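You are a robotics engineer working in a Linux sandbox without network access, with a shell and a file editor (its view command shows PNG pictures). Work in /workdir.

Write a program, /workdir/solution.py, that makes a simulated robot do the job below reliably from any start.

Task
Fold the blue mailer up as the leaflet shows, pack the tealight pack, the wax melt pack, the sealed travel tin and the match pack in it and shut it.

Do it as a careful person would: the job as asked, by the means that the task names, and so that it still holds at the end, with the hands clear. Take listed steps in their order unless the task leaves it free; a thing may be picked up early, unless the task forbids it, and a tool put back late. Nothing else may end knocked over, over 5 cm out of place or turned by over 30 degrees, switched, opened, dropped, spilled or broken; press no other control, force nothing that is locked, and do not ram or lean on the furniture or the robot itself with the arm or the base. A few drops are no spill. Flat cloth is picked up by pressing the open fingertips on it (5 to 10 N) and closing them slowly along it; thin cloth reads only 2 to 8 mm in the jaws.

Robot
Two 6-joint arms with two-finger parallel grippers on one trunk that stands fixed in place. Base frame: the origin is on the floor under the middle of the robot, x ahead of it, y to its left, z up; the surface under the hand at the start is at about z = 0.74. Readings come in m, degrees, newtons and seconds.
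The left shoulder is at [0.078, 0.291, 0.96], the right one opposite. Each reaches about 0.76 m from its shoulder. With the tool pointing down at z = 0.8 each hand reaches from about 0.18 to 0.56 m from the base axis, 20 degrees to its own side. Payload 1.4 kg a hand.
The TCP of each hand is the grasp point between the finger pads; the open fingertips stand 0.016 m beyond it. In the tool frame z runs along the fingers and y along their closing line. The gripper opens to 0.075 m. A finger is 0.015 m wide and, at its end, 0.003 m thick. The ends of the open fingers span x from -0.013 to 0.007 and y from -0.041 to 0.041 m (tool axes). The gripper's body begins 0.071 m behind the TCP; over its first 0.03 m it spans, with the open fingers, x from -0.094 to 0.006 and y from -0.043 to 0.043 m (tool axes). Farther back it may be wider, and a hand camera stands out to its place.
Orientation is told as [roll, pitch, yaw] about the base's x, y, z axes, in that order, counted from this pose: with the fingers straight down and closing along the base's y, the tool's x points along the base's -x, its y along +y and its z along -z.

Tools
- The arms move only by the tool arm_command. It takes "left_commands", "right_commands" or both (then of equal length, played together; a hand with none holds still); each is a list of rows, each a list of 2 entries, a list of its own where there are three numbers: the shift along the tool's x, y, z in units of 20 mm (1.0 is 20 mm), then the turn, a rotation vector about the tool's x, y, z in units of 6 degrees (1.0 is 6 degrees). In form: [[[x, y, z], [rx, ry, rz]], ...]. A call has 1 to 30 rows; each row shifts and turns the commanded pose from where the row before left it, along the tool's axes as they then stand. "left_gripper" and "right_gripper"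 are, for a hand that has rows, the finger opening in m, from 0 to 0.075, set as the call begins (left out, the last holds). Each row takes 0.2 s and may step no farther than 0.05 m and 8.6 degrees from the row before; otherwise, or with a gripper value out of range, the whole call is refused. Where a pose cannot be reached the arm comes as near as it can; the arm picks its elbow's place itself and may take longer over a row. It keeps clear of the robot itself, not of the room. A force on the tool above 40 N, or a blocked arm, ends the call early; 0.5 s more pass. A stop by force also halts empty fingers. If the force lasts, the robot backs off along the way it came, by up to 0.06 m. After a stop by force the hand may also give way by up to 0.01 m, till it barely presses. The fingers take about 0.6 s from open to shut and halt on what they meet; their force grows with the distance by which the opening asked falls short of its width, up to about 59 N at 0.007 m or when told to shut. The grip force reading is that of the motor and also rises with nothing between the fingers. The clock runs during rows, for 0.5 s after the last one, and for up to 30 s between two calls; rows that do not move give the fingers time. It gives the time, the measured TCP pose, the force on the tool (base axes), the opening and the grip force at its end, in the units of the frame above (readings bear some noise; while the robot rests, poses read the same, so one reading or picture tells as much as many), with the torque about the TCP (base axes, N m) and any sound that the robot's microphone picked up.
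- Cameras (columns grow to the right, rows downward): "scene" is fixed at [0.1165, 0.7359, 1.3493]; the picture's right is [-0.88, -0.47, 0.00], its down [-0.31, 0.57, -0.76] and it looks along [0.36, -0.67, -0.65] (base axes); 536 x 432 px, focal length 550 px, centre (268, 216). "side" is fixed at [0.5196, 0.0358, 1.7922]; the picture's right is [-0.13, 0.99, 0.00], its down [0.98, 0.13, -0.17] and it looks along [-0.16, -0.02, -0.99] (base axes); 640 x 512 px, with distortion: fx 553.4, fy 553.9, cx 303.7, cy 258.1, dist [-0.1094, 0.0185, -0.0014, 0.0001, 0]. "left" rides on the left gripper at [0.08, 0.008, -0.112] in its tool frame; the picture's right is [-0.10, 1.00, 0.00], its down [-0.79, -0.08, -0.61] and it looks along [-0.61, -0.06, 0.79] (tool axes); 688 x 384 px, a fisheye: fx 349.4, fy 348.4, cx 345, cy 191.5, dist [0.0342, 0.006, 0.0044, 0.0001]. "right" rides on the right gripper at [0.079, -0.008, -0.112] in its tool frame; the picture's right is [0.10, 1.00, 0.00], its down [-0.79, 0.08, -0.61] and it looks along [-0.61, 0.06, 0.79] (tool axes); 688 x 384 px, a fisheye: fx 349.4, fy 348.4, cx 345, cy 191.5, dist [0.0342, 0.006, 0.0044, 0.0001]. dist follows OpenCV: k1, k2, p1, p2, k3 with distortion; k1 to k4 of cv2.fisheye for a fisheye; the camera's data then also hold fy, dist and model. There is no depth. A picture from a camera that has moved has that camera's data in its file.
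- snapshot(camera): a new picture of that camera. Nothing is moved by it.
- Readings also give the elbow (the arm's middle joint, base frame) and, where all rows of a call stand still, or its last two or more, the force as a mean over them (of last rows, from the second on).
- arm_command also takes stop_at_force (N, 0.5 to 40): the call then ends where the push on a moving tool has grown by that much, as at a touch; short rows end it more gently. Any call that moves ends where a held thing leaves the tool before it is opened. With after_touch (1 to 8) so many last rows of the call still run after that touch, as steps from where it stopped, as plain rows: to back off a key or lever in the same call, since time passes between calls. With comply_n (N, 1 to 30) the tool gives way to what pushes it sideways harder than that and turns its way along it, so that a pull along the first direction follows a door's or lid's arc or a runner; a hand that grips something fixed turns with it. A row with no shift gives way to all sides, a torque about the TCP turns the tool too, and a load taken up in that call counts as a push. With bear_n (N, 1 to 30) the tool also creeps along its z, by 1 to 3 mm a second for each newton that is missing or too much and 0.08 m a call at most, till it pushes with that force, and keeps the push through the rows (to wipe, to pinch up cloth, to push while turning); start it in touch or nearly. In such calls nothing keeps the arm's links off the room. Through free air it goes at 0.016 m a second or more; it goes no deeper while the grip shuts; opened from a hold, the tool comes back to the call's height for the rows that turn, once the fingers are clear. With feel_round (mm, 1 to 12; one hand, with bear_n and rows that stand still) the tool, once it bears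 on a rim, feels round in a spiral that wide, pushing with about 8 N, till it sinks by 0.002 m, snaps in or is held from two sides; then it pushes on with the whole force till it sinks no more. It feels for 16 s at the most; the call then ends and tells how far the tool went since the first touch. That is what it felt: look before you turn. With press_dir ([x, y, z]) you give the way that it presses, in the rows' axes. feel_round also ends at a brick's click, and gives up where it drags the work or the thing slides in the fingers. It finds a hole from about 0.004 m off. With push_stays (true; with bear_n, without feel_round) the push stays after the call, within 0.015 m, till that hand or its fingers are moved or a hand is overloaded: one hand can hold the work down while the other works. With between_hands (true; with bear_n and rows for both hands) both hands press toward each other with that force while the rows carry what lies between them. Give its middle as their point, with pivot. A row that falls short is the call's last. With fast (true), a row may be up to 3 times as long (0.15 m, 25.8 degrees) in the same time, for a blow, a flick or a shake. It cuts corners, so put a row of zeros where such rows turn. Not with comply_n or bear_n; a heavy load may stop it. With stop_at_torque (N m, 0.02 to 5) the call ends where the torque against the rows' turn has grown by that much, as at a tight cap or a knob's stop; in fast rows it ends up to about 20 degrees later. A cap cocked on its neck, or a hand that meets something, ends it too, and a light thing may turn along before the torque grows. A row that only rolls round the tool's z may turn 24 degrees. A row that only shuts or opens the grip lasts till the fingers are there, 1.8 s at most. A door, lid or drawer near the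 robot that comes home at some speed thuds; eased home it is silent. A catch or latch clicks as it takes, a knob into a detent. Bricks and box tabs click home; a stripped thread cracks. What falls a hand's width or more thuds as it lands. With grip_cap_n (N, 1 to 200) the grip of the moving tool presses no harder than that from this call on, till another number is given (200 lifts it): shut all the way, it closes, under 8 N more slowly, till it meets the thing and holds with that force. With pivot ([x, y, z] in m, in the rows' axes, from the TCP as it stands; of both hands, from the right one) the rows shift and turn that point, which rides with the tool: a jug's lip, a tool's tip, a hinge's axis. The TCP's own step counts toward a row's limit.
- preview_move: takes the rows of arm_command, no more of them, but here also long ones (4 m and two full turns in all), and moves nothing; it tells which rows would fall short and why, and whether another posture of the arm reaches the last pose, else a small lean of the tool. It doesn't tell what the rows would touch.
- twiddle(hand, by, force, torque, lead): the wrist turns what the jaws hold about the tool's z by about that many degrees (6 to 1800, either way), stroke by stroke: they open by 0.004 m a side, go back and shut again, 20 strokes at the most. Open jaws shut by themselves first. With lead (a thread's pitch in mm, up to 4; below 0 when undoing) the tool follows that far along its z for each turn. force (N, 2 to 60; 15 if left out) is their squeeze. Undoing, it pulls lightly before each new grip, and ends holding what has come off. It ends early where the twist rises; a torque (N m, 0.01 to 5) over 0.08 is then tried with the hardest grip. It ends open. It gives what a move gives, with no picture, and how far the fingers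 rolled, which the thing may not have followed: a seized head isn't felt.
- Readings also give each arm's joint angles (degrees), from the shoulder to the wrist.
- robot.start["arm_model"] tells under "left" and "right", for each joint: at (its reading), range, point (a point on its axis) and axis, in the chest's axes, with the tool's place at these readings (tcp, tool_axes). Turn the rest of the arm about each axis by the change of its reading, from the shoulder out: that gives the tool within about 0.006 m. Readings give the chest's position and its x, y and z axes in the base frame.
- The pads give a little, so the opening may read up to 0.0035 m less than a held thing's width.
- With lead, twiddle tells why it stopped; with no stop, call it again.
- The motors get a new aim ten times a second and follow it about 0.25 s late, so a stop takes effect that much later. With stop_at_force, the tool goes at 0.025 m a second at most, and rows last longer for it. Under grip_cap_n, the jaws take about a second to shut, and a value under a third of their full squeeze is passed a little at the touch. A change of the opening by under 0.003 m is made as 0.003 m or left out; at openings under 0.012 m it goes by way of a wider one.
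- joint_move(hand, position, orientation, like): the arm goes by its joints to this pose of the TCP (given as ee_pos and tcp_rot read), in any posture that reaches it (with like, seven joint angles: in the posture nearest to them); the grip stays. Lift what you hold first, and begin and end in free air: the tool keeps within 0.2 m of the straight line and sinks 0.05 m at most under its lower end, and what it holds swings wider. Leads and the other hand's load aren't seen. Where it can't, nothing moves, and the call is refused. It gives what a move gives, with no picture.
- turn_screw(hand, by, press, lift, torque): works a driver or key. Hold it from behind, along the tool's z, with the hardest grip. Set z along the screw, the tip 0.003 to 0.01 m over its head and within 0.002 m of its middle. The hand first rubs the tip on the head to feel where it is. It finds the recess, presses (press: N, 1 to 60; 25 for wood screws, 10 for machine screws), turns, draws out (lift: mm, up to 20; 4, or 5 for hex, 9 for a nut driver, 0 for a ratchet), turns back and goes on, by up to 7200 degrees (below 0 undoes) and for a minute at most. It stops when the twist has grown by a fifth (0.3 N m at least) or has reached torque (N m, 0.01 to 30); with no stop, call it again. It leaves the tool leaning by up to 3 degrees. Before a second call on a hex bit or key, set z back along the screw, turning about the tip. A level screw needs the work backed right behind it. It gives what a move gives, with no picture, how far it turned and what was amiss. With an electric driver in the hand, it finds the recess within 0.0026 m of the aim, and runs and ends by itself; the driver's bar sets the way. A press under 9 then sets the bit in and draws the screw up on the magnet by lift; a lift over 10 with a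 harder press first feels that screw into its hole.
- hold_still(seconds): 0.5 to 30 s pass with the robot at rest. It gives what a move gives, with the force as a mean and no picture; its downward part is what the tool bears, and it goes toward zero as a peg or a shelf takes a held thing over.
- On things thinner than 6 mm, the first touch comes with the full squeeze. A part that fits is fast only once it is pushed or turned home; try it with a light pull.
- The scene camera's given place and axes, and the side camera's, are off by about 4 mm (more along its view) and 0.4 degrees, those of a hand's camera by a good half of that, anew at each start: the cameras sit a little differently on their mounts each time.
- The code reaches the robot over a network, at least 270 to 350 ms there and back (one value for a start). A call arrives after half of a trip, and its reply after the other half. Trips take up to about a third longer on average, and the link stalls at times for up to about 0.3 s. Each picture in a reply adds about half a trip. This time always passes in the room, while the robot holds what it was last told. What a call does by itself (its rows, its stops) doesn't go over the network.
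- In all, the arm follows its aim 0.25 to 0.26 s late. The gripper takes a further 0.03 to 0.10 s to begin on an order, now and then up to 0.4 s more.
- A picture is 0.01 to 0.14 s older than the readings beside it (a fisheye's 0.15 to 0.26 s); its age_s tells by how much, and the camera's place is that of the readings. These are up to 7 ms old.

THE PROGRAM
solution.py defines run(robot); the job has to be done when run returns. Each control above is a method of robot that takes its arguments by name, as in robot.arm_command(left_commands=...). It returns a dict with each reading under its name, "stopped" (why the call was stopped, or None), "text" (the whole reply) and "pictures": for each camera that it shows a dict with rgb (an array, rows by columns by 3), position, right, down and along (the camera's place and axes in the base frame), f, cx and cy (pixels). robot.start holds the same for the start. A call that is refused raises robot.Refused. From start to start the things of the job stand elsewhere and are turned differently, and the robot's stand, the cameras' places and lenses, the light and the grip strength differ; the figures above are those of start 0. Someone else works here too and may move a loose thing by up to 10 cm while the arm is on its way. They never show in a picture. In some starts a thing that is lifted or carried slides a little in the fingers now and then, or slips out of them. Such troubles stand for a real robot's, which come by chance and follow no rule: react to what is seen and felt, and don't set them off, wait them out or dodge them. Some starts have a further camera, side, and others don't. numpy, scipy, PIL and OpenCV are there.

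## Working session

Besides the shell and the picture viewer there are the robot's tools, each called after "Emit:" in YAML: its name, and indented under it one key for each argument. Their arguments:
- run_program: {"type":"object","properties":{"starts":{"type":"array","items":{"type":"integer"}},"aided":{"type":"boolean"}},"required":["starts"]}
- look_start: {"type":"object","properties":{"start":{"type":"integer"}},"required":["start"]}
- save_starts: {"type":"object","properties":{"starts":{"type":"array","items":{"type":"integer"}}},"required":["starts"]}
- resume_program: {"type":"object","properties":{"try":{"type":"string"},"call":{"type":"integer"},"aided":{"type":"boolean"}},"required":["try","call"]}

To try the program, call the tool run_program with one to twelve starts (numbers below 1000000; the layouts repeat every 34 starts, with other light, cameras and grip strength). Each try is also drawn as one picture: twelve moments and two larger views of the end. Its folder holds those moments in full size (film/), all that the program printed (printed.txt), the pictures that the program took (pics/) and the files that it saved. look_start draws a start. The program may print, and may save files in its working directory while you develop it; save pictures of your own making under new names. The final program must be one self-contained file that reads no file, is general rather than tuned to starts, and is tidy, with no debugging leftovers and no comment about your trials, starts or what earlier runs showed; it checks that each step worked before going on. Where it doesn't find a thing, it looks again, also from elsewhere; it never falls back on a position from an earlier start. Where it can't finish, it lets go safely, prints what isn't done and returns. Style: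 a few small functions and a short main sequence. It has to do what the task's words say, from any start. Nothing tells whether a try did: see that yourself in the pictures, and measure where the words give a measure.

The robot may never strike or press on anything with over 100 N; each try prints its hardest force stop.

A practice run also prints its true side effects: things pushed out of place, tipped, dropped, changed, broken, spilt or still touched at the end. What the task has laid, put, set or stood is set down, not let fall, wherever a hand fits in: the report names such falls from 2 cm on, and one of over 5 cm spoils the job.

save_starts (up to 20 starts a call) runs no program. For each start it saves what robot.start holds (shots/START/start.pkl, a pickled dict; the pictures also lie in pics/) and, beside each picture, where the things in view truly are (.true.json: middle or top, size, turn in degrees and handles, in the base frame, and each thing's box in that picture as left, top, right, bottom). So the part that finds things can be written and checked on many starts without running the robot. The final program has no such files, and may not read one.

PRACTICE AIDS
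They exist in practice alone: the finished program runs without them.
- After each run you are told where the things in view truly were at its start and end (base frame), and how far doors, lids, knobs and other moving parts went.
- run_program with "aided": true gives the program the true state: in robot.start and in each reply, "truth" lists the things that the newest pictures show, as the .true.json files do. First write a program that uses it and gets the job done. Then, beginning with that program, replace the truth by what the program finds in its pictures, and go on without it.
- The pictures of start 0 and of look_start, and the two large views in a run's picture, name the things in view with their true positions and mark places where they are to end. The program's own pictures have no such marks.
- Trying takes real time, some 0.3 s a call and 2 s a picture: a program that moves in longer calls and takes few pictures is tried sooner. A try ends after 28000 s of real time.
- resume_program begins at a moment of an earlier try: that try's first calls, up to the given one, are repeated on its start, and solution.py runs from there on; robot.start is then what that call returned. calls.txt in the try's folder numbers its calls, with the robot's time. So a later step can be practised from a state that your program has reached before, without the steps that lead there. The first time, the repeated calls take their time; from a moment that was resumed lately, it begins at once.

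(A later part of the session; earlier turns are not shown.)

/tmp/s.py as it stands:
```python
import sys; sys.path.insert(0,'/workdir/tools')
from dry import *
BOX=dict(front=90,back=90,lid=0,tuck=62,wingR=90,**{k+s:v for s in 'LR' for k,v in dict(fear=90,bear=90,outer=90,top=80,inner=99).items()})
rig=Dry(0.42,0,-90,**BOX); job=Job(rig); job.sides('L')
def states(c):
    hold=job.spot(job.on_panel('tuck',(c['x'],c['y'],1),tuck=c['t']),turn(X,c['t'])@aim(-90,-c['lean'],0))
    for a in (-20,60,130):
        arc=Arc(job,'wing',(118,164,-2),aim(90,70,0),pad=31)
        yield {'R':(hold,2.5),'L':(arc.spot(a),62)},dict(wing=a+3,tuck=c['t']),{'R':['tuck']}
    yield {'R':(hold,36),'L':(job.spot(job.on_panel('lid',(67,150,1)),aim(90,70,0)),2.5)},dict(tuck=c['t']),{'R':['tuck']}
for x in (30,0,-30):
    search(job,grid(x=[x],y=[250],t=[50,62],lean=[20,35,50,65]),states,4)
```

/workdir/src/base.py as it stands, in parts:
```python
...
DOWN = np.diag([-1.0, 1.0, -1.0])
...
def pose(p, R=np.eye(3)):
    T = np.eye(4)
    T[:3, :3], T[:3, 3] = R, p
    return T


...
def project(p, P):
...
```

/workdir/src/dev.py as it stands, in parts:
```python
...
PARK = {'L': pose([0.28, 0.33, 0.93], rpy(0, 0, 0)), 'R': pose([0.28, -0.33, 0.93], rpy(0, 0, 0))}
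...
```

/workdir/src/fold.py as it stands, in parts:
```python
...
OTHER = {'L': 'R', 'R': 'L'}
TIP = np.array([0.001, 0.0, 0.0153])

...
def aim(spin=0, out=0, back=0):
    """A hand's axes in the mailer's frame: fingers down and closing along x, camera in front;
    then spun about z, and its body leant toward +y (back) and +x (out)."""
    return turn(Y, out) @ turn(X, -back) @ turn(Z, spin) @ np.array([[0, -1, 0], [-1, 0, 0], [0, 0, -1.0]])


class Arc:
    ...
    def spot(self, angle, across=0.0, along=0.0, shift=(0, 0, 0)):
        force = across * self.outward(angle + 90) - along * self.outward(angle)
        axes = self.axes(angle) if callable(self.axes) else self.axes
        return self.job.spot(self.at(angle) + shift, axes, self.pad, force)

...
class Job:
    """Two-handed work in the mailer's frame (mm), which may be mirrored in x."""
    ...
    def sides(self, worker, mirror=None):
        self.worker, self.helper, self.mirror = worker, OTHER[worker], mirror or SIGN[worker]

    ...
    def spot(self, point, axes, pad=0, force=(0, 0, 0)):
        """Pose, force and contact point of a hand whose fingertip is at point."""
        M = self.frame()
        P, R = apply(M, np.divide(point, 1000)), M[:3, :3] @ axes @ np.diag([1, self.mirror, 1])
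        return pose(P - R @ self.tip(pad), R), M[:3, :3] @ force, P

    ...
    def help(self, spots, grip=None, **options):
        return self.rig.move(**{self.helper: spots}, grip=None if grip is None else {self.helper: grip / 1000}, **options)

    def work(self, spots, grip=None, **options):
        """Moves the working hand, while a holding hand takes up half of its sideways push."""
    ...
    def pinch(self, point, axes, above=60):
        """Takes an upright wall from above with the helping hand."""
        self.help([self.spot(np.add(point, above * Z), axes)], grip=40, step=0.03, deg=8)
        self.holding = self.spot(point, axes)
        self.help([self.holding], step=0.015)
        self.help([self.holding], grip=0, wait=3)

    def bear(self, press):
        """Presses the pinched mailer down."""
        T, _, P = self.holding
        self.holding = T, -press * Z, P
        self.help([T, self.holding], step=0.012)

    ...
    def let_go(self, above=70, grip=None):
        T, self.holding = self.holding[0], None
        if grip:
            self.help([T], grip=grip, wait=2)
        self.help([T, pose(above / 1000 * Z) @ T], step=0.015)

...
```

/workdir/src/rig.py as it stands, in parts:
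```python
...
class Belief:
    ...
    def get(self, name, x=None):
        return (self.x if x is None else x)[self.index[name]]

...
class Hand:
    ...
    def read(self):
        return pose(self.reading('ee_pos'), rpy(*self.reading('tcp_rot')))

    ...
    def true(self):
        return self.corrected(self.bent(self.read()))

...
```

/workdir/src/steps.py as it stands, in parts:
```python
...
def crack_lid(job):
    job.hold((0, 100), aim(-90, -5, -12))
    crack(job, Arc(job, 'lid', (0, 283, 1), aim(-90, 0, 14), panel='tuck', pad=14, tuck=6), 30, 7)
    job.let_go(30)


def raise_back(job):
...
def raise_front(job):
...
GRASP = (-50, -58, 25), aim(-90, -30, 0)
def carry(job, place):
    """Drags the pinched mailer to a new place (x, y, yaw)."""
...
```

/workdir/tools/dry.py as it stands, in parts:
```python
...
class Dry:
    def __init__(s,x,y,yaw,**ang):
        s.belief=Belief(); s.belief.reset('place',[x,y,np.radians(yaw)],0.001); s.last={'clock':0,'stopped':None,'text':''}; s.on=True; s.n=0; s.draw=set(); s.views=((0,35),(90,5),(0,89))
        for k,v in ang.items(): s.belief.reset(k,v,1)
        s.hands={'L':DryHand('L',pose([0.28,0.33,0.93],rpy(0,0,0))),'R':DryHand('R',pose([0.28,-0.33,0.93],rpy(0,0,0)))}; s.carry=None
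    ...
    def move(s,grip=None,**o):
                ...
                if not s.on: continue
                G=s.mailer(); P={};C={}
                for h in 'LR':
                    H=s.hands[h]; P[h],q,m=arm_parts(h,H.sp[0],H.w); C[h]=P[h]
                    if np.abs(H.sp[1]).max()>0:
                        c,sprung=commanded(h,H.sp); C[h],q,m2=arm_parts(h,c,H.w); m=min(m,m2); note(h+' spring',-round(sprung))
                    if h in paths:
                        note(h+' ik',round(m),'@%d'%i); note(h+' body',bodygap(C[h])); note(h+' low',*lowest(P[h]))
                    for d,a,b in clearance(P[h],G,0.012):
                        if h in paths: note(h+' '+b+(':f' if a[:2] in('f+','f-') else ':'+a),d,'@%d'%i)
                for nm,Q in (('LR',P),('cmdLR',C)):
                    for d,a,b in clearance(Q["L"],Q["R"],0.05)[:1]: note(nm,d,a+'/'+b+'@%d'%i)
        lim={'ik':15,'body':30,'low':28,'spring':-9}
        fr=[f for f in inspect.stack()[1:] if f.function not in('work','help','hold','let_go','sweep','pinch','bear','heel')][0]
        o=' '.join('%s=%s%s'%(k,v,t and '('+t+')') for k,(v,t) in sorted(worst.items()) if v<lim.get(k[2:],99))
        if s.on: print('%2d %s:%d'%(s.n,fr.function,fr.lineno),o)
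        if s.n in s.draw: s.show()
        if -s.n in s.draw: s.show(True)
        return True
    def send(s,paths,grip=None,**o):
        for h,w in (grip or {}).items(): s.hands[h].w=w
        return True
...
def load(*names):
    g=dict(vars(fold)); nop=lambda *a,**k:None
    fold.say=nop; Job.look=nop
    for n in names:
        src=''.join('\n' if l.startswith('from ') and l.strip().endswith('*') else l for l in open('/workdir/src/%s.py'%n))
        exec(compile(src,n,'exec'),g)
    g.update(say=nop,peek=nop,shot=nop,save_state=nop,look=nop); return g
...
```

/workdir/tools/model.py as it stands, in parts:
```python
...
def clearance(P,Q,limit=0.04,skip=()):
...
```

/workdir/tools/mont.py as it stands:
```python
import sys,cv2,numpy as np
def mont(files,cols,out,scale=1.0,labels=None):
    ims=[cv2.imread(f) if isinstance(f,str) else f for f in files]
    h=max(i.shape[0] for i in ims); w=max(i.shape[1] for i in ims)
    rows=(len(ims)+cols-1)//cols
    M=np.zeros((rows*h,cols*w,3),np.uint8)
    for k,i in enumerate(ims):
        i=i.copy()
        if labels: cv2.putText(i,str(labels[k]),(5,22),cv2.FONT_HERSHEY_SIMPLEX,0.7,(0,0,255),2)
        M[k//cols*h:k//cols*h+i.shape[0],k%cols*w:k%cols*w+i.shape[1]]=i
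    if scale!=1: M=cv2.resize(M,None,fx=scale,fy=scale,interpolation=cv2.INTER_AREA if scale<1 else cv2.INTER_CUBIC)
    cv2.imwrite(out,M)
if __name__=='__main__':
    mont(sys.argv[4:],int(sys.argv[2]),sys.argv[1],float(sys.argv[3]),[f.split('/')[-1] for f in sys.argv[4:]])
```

```bash
cd /workdir && python3 - <<'E'
import json,glob,pickle,numpy as np
for s in range(34):
    T={}
    for f in glob.glob(f'shots/{s}/pics/*.true.json'):
        for t in json.load(open(f))['things']: T[t['name']]=t
    d=pickle.load(open(f'shots/{s}/start.pkl','rb'))
    m=T['blue mailer']
    o=f"{s:2d} M {m['centre'][0]*1000:.0f} {m['centre'][1]*1000:4.0f} {m['yaw']:4.0f}"
    for n in ['tealight pack','wax melt pack','sealed travel tin','match pack']:
        t=T.get(n)
        o+=f" | {t['centre'][0]*1000:.0f} {t['centre'][1]*1000:4.0f} {t['yaw']:4.0f}" if t else ' | -'
    others=[n for n in T if 'mailer' not in n and n not in ['tealight pack','wax melt pack','sealed travel tin','match pack']]
    print(o, 'S' if 'side' in d['pictures'] else '', len(others))
print(others, [ (T[n]['centre'],T[n].get('size')) for n in others])
E
python3 tools/mont.py view/a.png 4 0.62 shots/{1,2,3,5,6,7,8,9,10,12,15,17}/pics/000_scene.png
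```

```text
 0 M 363   11  -43 | 249  328 -103 | 353  337   24 | 365 -220   72 | 401 -306  -26 S 0
 1 M 404  160  165 | 368  424   -6 | 461  346  -92 | 395 -284  174 | 491 -186  -36 S 0
 2 M 312  -66 -109 | 271  240  -80 | 510  255  -25 | 273 -382 -158 | 598 -283  -77 S 0
 3 M 454   -6  -91 | 342  173   23 | 633  259  -49 | 413 -314   -1 | 582 -280   88 S 1
 4 M 426   50  -88 | 369  321   16 | 477  340  -47 | 514 -243 -172 | 483 -314  -15 S 0
 5 M 448   83  -98 | 516  393 -166 | 364  372 -122 | 518 -334 -115 | 423 -184  142 S 2
 6 M 387   45   32 | 316  408  -76 | 457  420  178 | 224 -147  100 | 429 -240  -46 S 0
 7 M 429  110 -119 | 348  393  -66 | 631  334  -49 | 519 -223   86 | 700 -176  -47 S 1
 8 M 379   16  151 | 560  225   84 | 478  338  137 | 572 -278   31 | 321 -416  123 S 0
 9 M 388  -82 -102 | 548  188  -55 | 518  333 -175 | 693 -228  172 | 526 -310   34 S 0
10 M 482    5 -178 | 348  245   92 | 483  232  -18 | 334 -394   42 | 428 -357  165 S 0
11 M 422 -116   -1 | 351  283  172 | 283  164 -119 | 340 -340  129 | 246 -329  150 S 0
12 M 402  -84 -104 | 554  300 -154 | 563  183   58 | 530 -317   14 | 537 -404  -26 S 0
13 M 372  -21  -80 | 356  316  169 | 514  309   70 | 486 -399  -78 | 567 -309  -77 S 0
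14 M 435  -82    2 | 445  307  145 | 692  286 -147 | 583 -344  106 | 487 -296  131 S 4
15 M 332   31  -70 | 260  362  -40 | 499  404  -24 | 223 -194  177 | 513 -137  132 S 0
16 M 335   30 -164 | 500  220  154 | 303  316  153 | 207 -175   63 | 450 -280 -137 S 0
17 M 467  113  143 | 328  418 -115 | 485  424 -109 | 529 -127  118 | 510 -228  -20 S 3
18 M 344   45   42 | 300  426   59 | 381  293 -101 | 248 -209   -7 | 459 -222 -156 S 0
19 M 397   87 -106 | 344  455 -151 | 518  357  -31 | 404 -272  -46 | 581 -243  -83 S 0
20 M 376  -58  -92 | 576  241  143 | 363  236   89 | 611 -248  -15 | 514 -335  168 S 1
21 M 433  -39   24 | 564  302  -95 | 317  356   90 | 384 -351 -119 | 347 -261   64 S 0
22 M 482 -111   40 | 390  343  -53 | 536  276  137 | 385 -356 -143 | 662 -305  161 S 0
23 M 432  -11  -21 | 401  392 -154 | 310  289 -103 | 303 -325  -39 | 367 -197   -7 S 0
24 M 361  126  -79 | 409  443   90 | 562  382  -36 | 437 -214  -43 | 516  -64  -24 S 0
25 M 457  110  -88 | 566  313  149 | 371  403  166 | 634 -186 -155 | 487 -231  -86 S 4
26 M 469 -128 -142 | 427  141  -77 | 620  143 -128 | 395 -505  -86 | 541 -435 -177 S 0
27 M 465  -37 -107 | 529  236 -172 | 635  189 -111 | 582 -395 -132 | 583 -275  -89 S 0
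28 M 436  157  -96 | 309  392  171 | 387  495  122 | 377 -121  -56 | 341 -215  155 S 0
29 M 316   24 -106 | 594  351 -153 | 469  274 -169 | 406 -231 -178 | 390 -353   70 S 0
30 M 452  168   84 | 293  424  -20 | 402  448  103 | 352 -204   91 | 505 -139  -87 S 0
31 M 341  -89  -69 | 437  295   21 | 296  184  -72 | 397 -400   99 | 577 -253 -173 S 0
32 M 421   66  -76 | 406  350    8 | 667  337  -18 | 644 -295  -88 | 588 -166 -105 S 2
33 M 382  -31  -95 | 513  181  111 | 499  310 -130 | 462 -268  171 | 518 -418 -172 S 0
[] []
```

View /workdir/view/a.png

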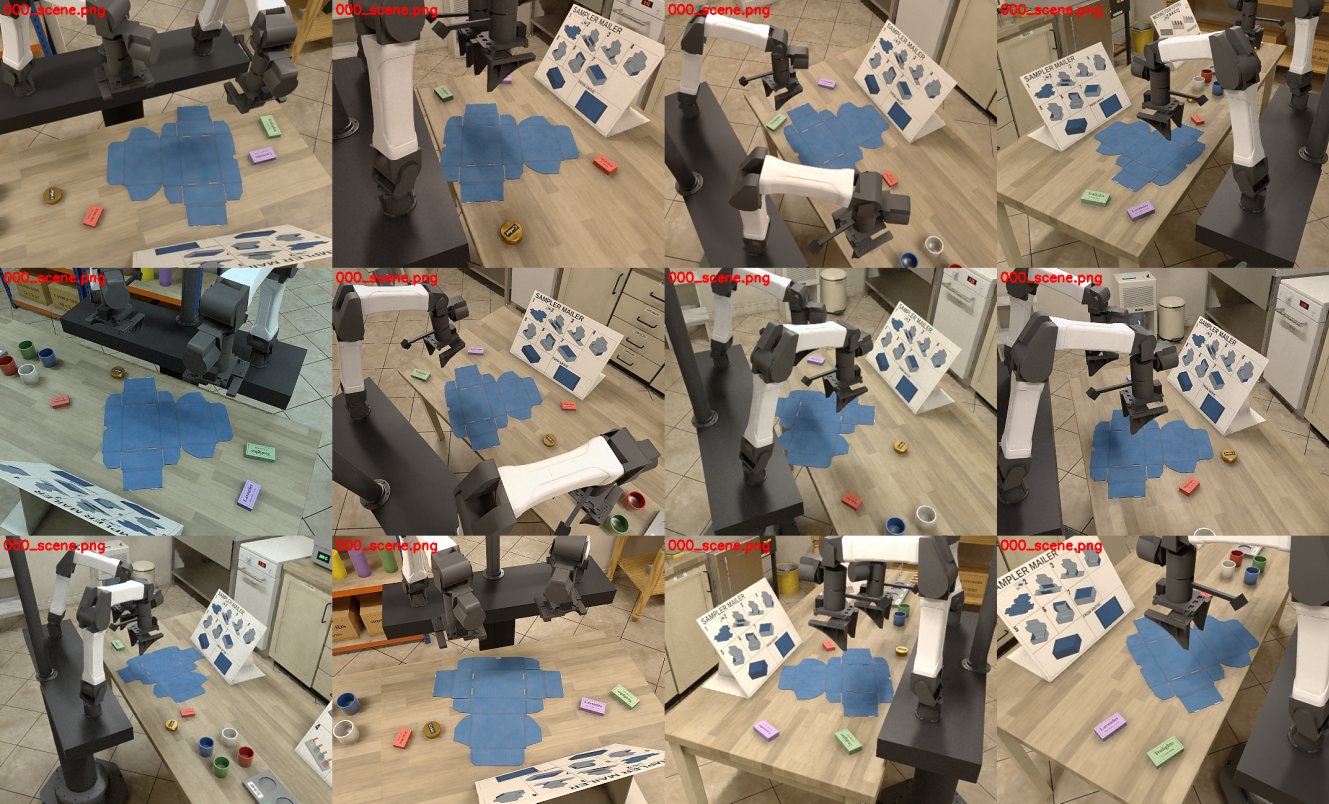

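```bash
cd /workdir && cat > tools/top.py <<'E'
import sys,pickle; sys.path.insert(0,'/workdir/src'); sys.path.insert(0,'/workdir/tools')
from base import *
from mont import mont
def top(pic,z=0.74,res=0.004,xr=(0.1,0.95),yr=(-0.7,0.65)):
    xs=np.arange(xr[1],xr[0],-res); ys=np.arange(yr[1],yr[0],-res)
    P=np.stack([*np.meshgrid(xs,ys,indexing='ij'),np.full((len(xs),len(ys)),z)],-1)
    uv=project(pic,P).astype(np.float32)
    return cv2.remap(pic['rgb'],uv[...,0],uv[...,1],cv2.INTER_LINEAR)
if __name__=='__main__':
    ims=[];S=[int(x) for x in sys.argv[2:]]
    for s in S:
        d=pickle.load(open(f'/workdir/shots/{s}/start.pkl','rb')); im=top(d['pictures'][sys.argv[1]])[...,::-1].copy()
        for x in (0.2,0.3,0.7,0.8): cv2.line(im,(0,int((0.95-x)/0.004)),(400,int((0.95-x)/0.004)),(0,0,0),1)
        cv2.circle(im,(int(0.65/0.004),int((0.95-0.43)/0.004)),int(0.236/0.004),(0,0,255),1)
        ims.append(im)
    mont(ims,5,'/workdir/view/a.png',1.0,S)
E
python3 tools/top.py side $(seq 0 19)
```

```text
(no output)
```

View /workdir/view/a.png

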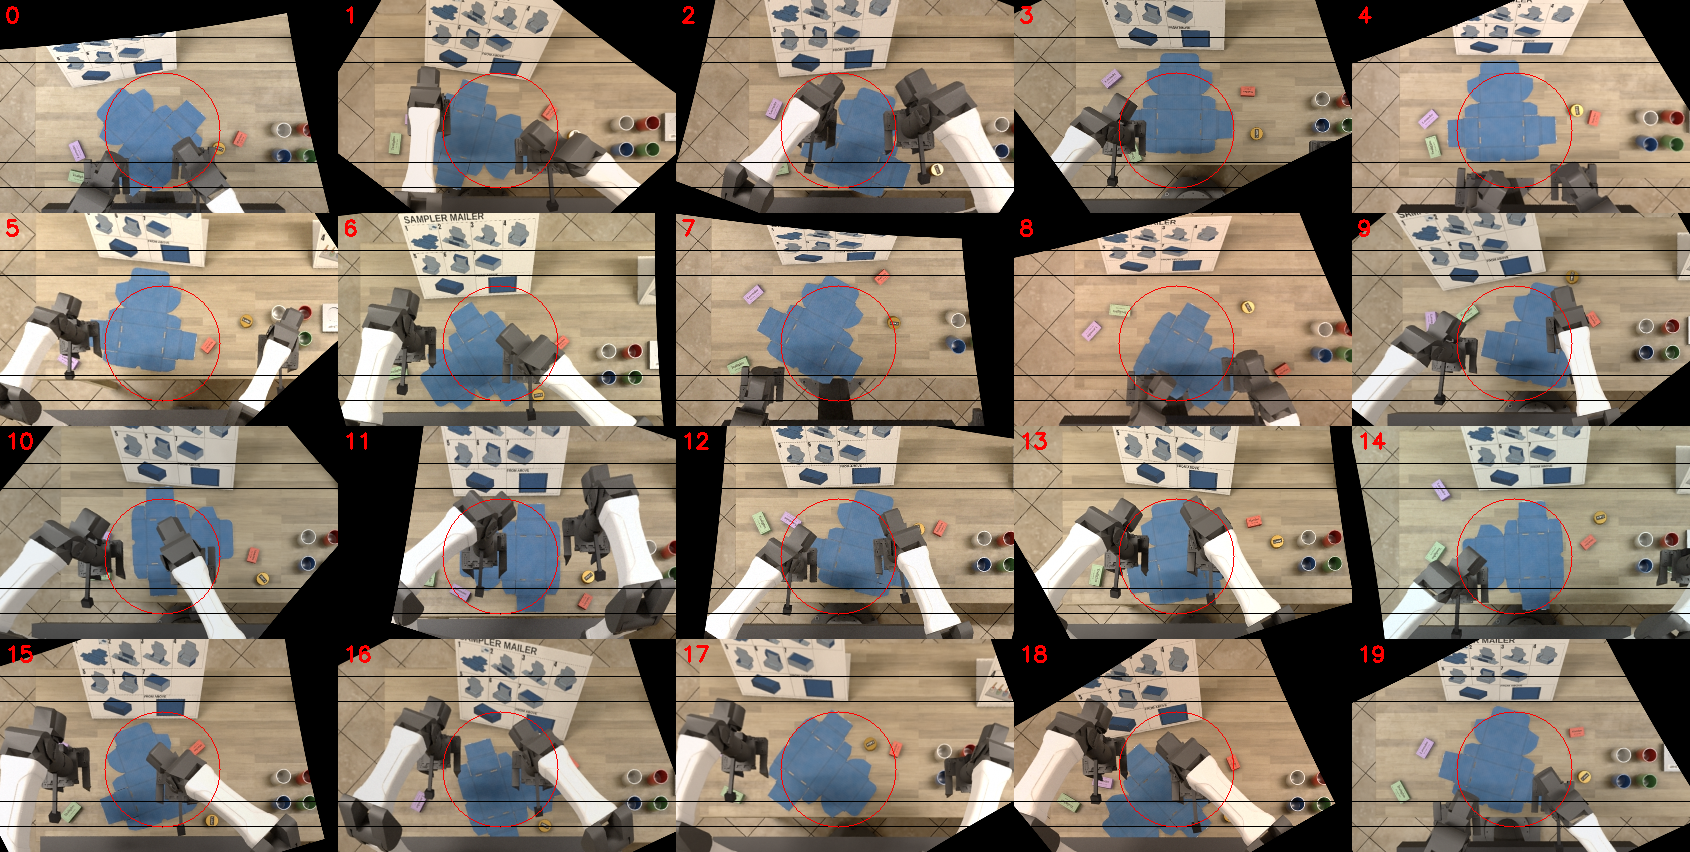

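```bash
cd /workdir && for r in 022 025 030 031 034 037 042; do echo "== $r"; sed -n '/^def run/,$p' runs/${r}_start14/solution.py | cut -c1-170; done
```

```text
== 022
def run(robot):
    rig = begin(robot); job = Job(rig); job.sides('L', 1)
    crack_lid(job, 31); save_state(rig)
    if job.angle('lid') > 2:
        raise_back(job); save_state(rig)

== 025
def run(robot):
    rig = begin(robot, '/workdir/runs/022_start14/state_00061.2.pkl'); job = Job(rig); job.sides('L', 1)
    job.holding = job.spot((0, 100, 4), aim(-90, -5, -12), force=-10 * Z)
    raise_back(job); save_state(rig)

== 030
def run(robot):
    rig = begin(robot, '/workdir/runs/025_start14/state_00099.9.pkl'); job = Job(rig); job.sides('L', 1)
    job.holding = job.spot((0, -10, 4), aim(-90, -5, -38), force=-10 * Z)
    job.let_go(30); job.help([job.spot((30, -190, 70), aim(-90, 0, -40))], step=0.03)
    job.work([job.spot((0, 160, 250), aim(-90, -40, 10))], step=0.03, deg=8)
    job.sides('R', 1)
    raise_front(job); save_state(rig)

== 031
def run(robot):
    rig = begin(robot, '/workdir/runs/030_start14/state_00145.9.pkl'); job = Job(rig); job.sides('R', 1)
    job.holding = job.spot((-45, 22, 4), aim(-90, -25, -10), force=-10 * Z)
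    stage(job)
    save_state(rig)

def stage(job):
    job.belief.reset('place', [0.435, -0.074, np.radians(2)], 0.001)
    job.rig.move(R=PARK['R'], step=0.04)
    job.let_go(90)
    job.pinch(*GRASP); job.expect(front=89)
    say(job, 'pinched', 0, True)
    peek(job, 'pinched')
    carry(job, np.array([0.42, 0, -np.pi / 2]))
    job.bear(10)
    peek(job, 'turned'); save_state(job.rig)
    fold_ear(job, 'bear')
    fold_ear(job, 'fear')

== 034
def run(robot):
    rig = begin(robot, '/workdir/runs/031_start14/state_00202.4.pkl'); job = Job(rig); job.sides('R', 1)
    job.holding = job.spot(*GRASP, force=-10 * Z)
    job.belief.reset('place', [0.429, 0.002, -np.pi / 2], 0.001)
    right_back(job); save_state(rig)
    fold_side(job)
    save_state(rig)

== 037
def run(robot):
    rig = begin(robot, '/workdir/runs/034_start14/state_00247.0.pkl'); job = Job(rig); job.sides('R', 1)
    job.belief.reset('place', [0.426, 0.003, -np.pi / 2], 0.001)
    job.holding = job.spot(*GRASP, force=-12 * Z)
    stage(job)

def stage(job):
    seat_tabs(job)
    swap(job)
    peek(job, 'swapped'); save_state(job.rig)
    fold_ear(job, 'bear'); fold_ear(job, 'fear'); right_back(job); save_state(job.rig)
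    fold_side(job); save_state(job.rig)

== 042
def run(robot):
    rig = begin(robot, '/workdir/runs/037_start14/state_00334.1.pkl'); job = Job(rig); job.sides('L')
    job.belief.reset('place', [0.435, 0.002, -np.pi / 2], 0.001)
    job.holding = job.spot(*GRASP, force=-12 * Z)
    stage(job)

def stage(job):
    fold_side(job); save_state(job.rig)
```

```bash
cd /workdir && python3 - <<'E'
s=open('tools/dry.py').read()
s=s.replace("        if s.on: print('%2d %s:%d'%(s.n,fr.function,fr.lineno),o)","""        if s.quiet:
            for k,(v,t) in worst.items():
                k=k.split()[-1]
                if k in('ik','body','cmdLR') and v<s.worst.get((fr.function,k),(99,))[0]: s.worst[fr.function,k]=(v,fr.lineno)
        elif s.on: print('%2d %s:%d'%(s.n,fr.function,fr.lineno),o)""")
s=s.replace("s.on=True;","s.on=True; s.quiet=False; s.worst={};")
s=s.replace("for d,a,b in clearance(P[h],G,0.012):","for d,a,b in ([] if s.quiet else clearance(P[h],G,0.012)):")
s=s.replace("    def send(s,","""    def report(s,lim=dict(ik=8,body=12,cmdLR=22)):
        return ' '.join('%s:%d.%s=%d'%(f,l,k,v) for (f,k),(v,l) in s.worst.items() if v<lim[k])
    def send(s,""")
open('tools/dry.py','w').write(s)
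s=open('src/steps.py').read()
s+='''

def raise_walls(job):
    """With the lid to the robot's left or right: stands the back and front walls up and turns the lid away."""
    near_lid, mirror = ('L', 1) if np.cos(job.belief.get('place')[2]) > 0 else ('R', -1)
    job.sides(near_lid, mirror)
    crack_lid(job)
    raise_back(job)
    job.let_go(30)
    job.help([job.spot((30, -190, 70), aim(-90, 0, -40))], step=0.03)
    job.work([job.spot((0, 160, 250), aim(-90, -40, 10))], step=0.03, deg=8)
    job.sides(job.helper, mirror)
    raise_front(job)
    job.rig.move(**{job.worker: PARK[job.worker]}, step=0.04)
    job.let_go(90)
    job.pinch(*GRASP)
    yaw = job.belief.get('place')[2]
    carry(job, np.array([0.42, 0, yaw + (-np.pi / 2 - yaw + np.pi) % (2 * np.pi) - np.pi]))
    job.bear(10)
'''
open('src/steps.py','w').write(s)
s=open('src/fold.py').read()
s=s.replace("TIP = np","PARK = {'L': pose([0.28, 0.33, 0.93], DOWN), 'R': pose([0.28, -0.33, 0.93], DOWN)}\nTIP = np",1)
open('src/fold.py','w').write(s)
E
cat > /tmp/st.py <<'E'
import sys; sys.path.insert(0,'/workdir/tools')
from dry import *
g=load('steps')
for a in sys.argv[1:]:
    x,y,yaw=map(float,a.split(','))
    rig=Dry(x,y,yaw); rig.quiet=True; job=Job(rig); g['raise_walls'](job); print(a,rig.report(),flush=True)
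E
time (python3 /tmp/st.py .43,-.07,0 .34,-.07,0 .37,-.07,0 .48,-.07,0 .43,.07,180 .40,0,0 & python3 /tmp/st.py .40,-.07,-15 .40,-.07,-30 .40,-.07,15 .40,-.07,30 .40,-.14,0; wait)
```

```text
.43,-.07,0 
.40,-.07,-15 raise_back:28.ik=5 raise_front:70.body=9
.34,-.07,0 raise_walls:182.body=-26 raise_front:70.body=-42 carry:89.body=-26
.40,-.07,-30 crack:7.ik=-99 raise_back:28.ik=-99 raise_walls:177.ik=-99
.37,-.07,0 raise_walls:182.body=4 raise_front:70.body=-16 carry:89.body=2
.40,-.07,15 raise_walls:176.ik=4 slip_under:55.ik=6 raise_front:64.ik=2
.48,-.07,0 
.40,-.07,30 crack:8.body=-10 raise_back:28.body=-50 raise_walls:176.ik=-99 slip_under:55.ik=-99 raise_front:64.ik=-99 raise_front:68.cmdLR=9 carry:89.ik=-99
.43,.07,180 
.40,-.14,0 raise_walls:182.ik=-99 raise_front:65.ik=6 raise_walls:182.cmdLR=11 carry:89.ik=-99 carry:89.cmdLR=16
.40,0,0 raise_front:70.body=9
real	0m15.898s
user	0m30.818s
sys	0m0.219s
```

```bash
cd /workdir && python3 - <<'E'
import cv2,sys; sys.path.insert(0,'tools')
from mont import mont
mont(['shots/18/pics/000_scene.png','shots/16/pics/000_scene.png','shots/18/pics/000_left.png','shots/16/pics/000_right.png','shots/8/pics/000_left.png','shots/8/pics/000_scene.png'],3,'view/a.png',0.85)
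E
```

```text
(no output)
```

View /workdir/view/a.png

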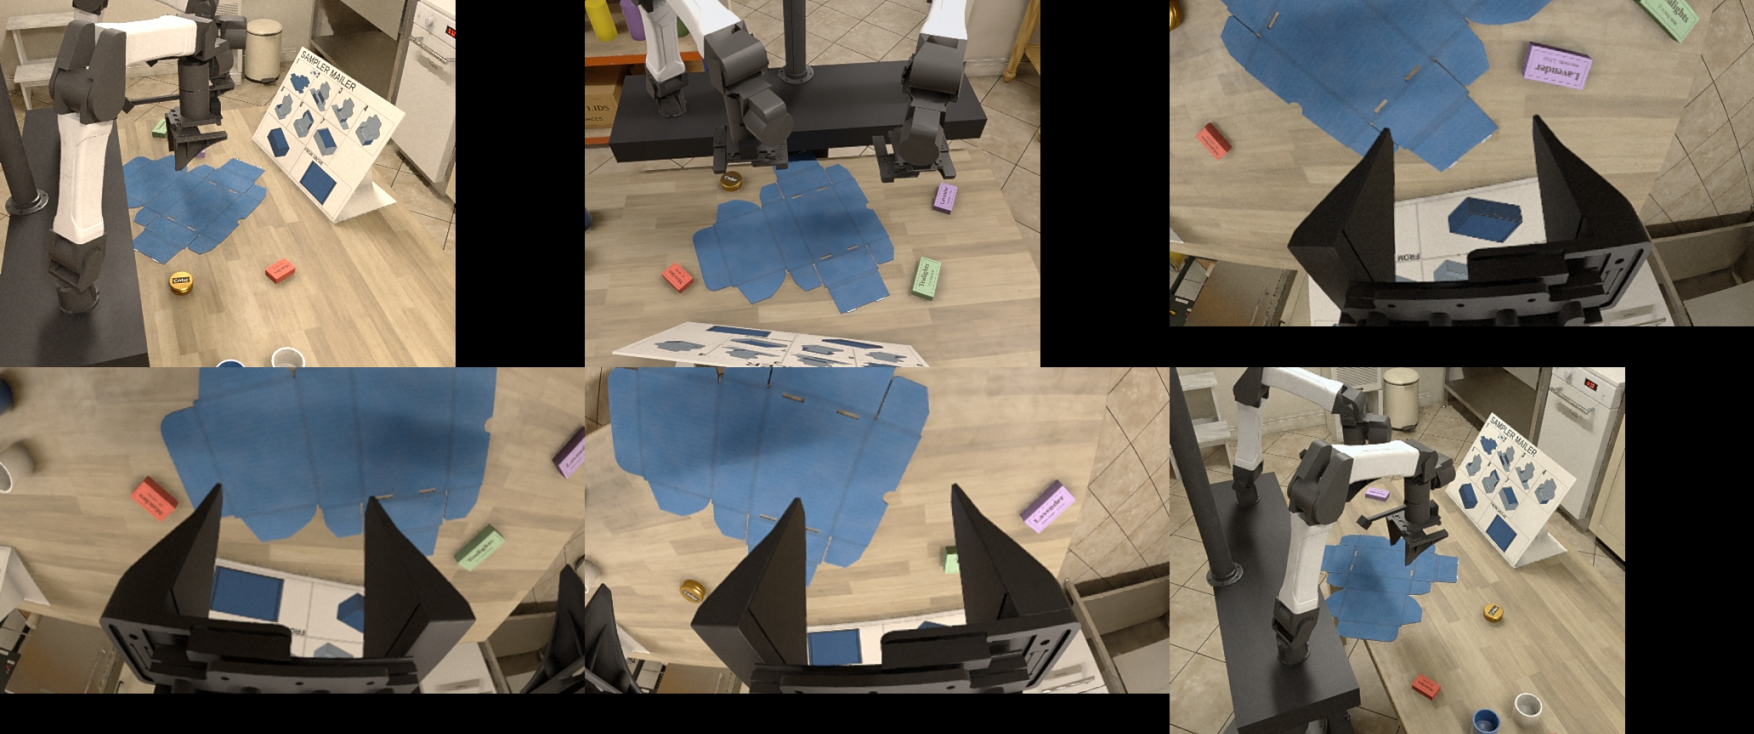

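```bash
cd /workdir && wc -l src/*.py tools/* && cat src/base.py src/blank.py
```

```text
   96 src/base.py
   44 src/blank.py
   95 src/dev.py
    7 src/e1.py
  162 src/fold.py
  101 src/lid.py
   67 src/oldrig.py
  192 src/rig.py
  149 src/see.py
  185 src/steps.py
   34 tools/armid.py
   34 tools/armid2.py
   24 tools/armid3.py
   21 tools/cam.py
  111 tools/dry.py
   26 tools/err.py
   23 tools/geo.py
   25 tools/keep.py
   20 tools/keep2.py
    5 tools/kins.py
   13 tools/logs.py
    3 tools/mk.sh
   97 tools/model.py
   14 tools/mont.py
   40 tools/pnp.py
   16 tools/tab.py
   16 tools/top.py
 1620 total
import numpy as np
import cv2
from scipy.optimize import least_squares
from scipy.spatial.transform import Rotation as Rot

DOWN = np.diag([-1.0, 1.0, -1.0])


def unit(v):
    v = np.asarray(v, float)
    return v / np.linalg.norm(v)


def turn(axis, degrees):
    return cv2.Rodrigues(unit(axis) * np.radians(degrees))[0]


def pose(p, R=np.eye(3)):
    T = np.eye(4)
    T[:3, :3], T[:3, 3] = R, p
    return T


def apply(T, P):
    return np.asarray(P, float) @ T[:3, :3].T + T[:3, 3]


def rpy(r, p, y):
    return Rot.from_euler('xyz', [r, p, y], degrees=True).as_matrix() @ DOWN


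def rotvec(R):
    return Rot.from_matrix(R).as_rotvec()


def blend(A, B, s):
    w = rotvec(A[:3, :3].T @ B[:3, :3])
    return pose(A[:3, 3] + s * (B[:3, 3] - A[:3, 3]), A[:3, :3] @ Rot.from_rotvec(s * w).as_matrix())


def apart(A, B):
    return np.linalg.norm(A[:3, 3] - B[:3, 3]), np.degrees(np.linalg.norm(rotvec(A[:3, :3].T @ B[:3, :3])))


class Kin:
    def __init__(self, model, chest):
        use = [0, 1, 3, 4, 5, 6]
        self.at = np.radians(np.array(model['at'])[use])
        self.lo, self.hi = np.radians(np.array(model['range'])[use]).T
        self.point = np.array(model['point'])[use] + chest
        self.axis = np.array([unit(a) for a in np.array(model['axis'])[use]])
        R = Rot.from_matrix(np.array(model['tool_axes']).T).as_matrix()
        self.tool = pose(np.array(model['tcp']) + chest, R)
        self.K = [np.cross(np.eye(3), a) for a in self.axis]

    def fk(self, q):
        R, t, pts, axes = np.eye(3), np.zeros(3), [], []
        for K, a, p, d in zip(self.K, self.axis, self.point, q - self.at):
            pts.append(R @ p + t)
            axes.append(R @ a)
            J = np.eye(3) + np.sin(d) * K + (1 - np.cos(d)) * K @ K
            t, R = t + R @ (p - J @ p), R @ J
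        return pose(t, R) @ self.tool, np.array(pts), np.array(axes)

    def jac(self, q):
        T, pts, axes = self.fk(q)
        return T, np.vstack([np.cross(axes, T[:3, 3] - pts).T, axes.T])

    def ik(self, T, q=None):
        q = self.at.copy() if q is None else q.copy()
        for _ in range(60):
            F, J = self.jac(q)
            e = np.r_[T[:3, 3] - F[:3, 3], cv2.Rodrigues(T[:3, :3] @ F[:3, :3].T)[0].ravel()]
            if np.abs(e).max() < 2e-5:
                return q, np.degrees(min((q - self.lo).min(), (self.hi - q).min()))
            d = J.T @ np.linalg.solve(J @ J.T + 1e-4 * np.eye(6), e)
            q = np.clip(q + d * min(1, 0.4 / np.abs(d).max()), self.lo - 0.7, self.hi + 0.7)
        return q, -99.0


def project(p, P):
    d = np.asarray(P, float) - np.asarray(p['position'])
    x, y, z = d @ np.asarray(p['right']), d @ np.asarray(p['down']), d @ np.asarray(p['along'])
    if p.get('model') == 'fisheye':
        r = np.hypot(x, y) + 1e-12
        t, k = np.arctan2(r, z), p['dist']
        t = t * (1 + k[0] * t ** 2 + k[1] * t ** 4 + k[2] * t ** 6 + k[3] * t ** 8)
        u, v = x / r * t, y / r * t
    else:
        u, v = x / z, y / z
        if 'dist' in p:
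            k1, k2, p1, p2, k3 = p['dist']
            r2 = u * u + v * v
            g = 1 + k1 * r2 + k2 * r2 ** 2 + k3 * r2 ** 3
            u, v = u * g + 2 * p1 * u * v + p2 * (r2 + 2 * u * u), v * g + p1 * (r2 + 2 * v * v) + 2 * p2 * u * v
    return np.stack([p['cx'] + p['f'] * u, p['cy'] + p.get('fy', p['f']) * v], -1)
from base import *

CARD = 0.0025


def mirrored(points):
    return points + [(-x, y) for x, y in points[::-1]]


def build_panels():
    """name -> (parent, point on the crease, its axis, outline) in mm, in the flat blank's frame."""
    X, Y = np.array([1.0, 0, 0]), np.array([0, 1.0, 0])
    panels = {
        'base': (None, None, None, mirrored([(93, -59), (93, 59)])),
        'front': ('base', (0, -59), -X, mirrored([(0, -106), (6, -108), (9, -112), (10, -116.5), (90, -116.5), (90, -59)])),
        'back': ('base', (0, 59), X, mirrored([(90, 59), (90, 117)])),
        'lid': ('back', (0, 117), X, mirrored([(82, 117), (82, 231.4)])),
        'tuck': ('lid', (0, 231.4), X, mirrored([(77.5, 231.4), (77.5, 264), (75, 273), (69, 280), (60, 283)])),
    }
    ear = [(90, 62), (140, 62), (145, 66), (145, 98), (121, 112), (90, 115)]
    for side, s in (('L', -1), ('R', 1)):
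        parts = {
            'outer': ('base', 93.2, [(93.2, -59.5), (151.2, -59.5), (151.2, 59.5), (93.2, 59.5)]),
            'top': ('outer' + side, 151.2, [(151.2, -55.5), (158, -55.5), (158, 55.5), (151.2, 55.5)]),
            'inner': ('top' + side, 158, [(158, -55.5), (214, -52.5), (214, 52.5), (158, 55.5)]),
            'fear': ('front', 90, [(x, -y) for x, y in ear[::-1]]),
            'bear': ('back', 90, ear),
            'wing': ('lid', 82, [(82, 120), (92, 122), (103, 129), (113, 139), (122, 152), (131, 168), (131, 207), (82, 225)]),
        }
        for name, (parent, x, outline) in parts.items():
            panels[name + side] = (parent, (s * x, 0), -s * Y, [(s * u, v) for u, v in outline][::s])
    return panels


PANELS = build_panels()


def panel_poses(angles):
    poses = {'base': np.eye(4)}
    for name, (parent, point, axis, _) in PANELS.items():
        if parent:
            R, p = turn(axis, angles.get(name, 0.0)), np.array([*point, CARD * 500]) / 1000
            poses[name] = poses[parent] @ pose(p - R @ p, R)
    return poses
```

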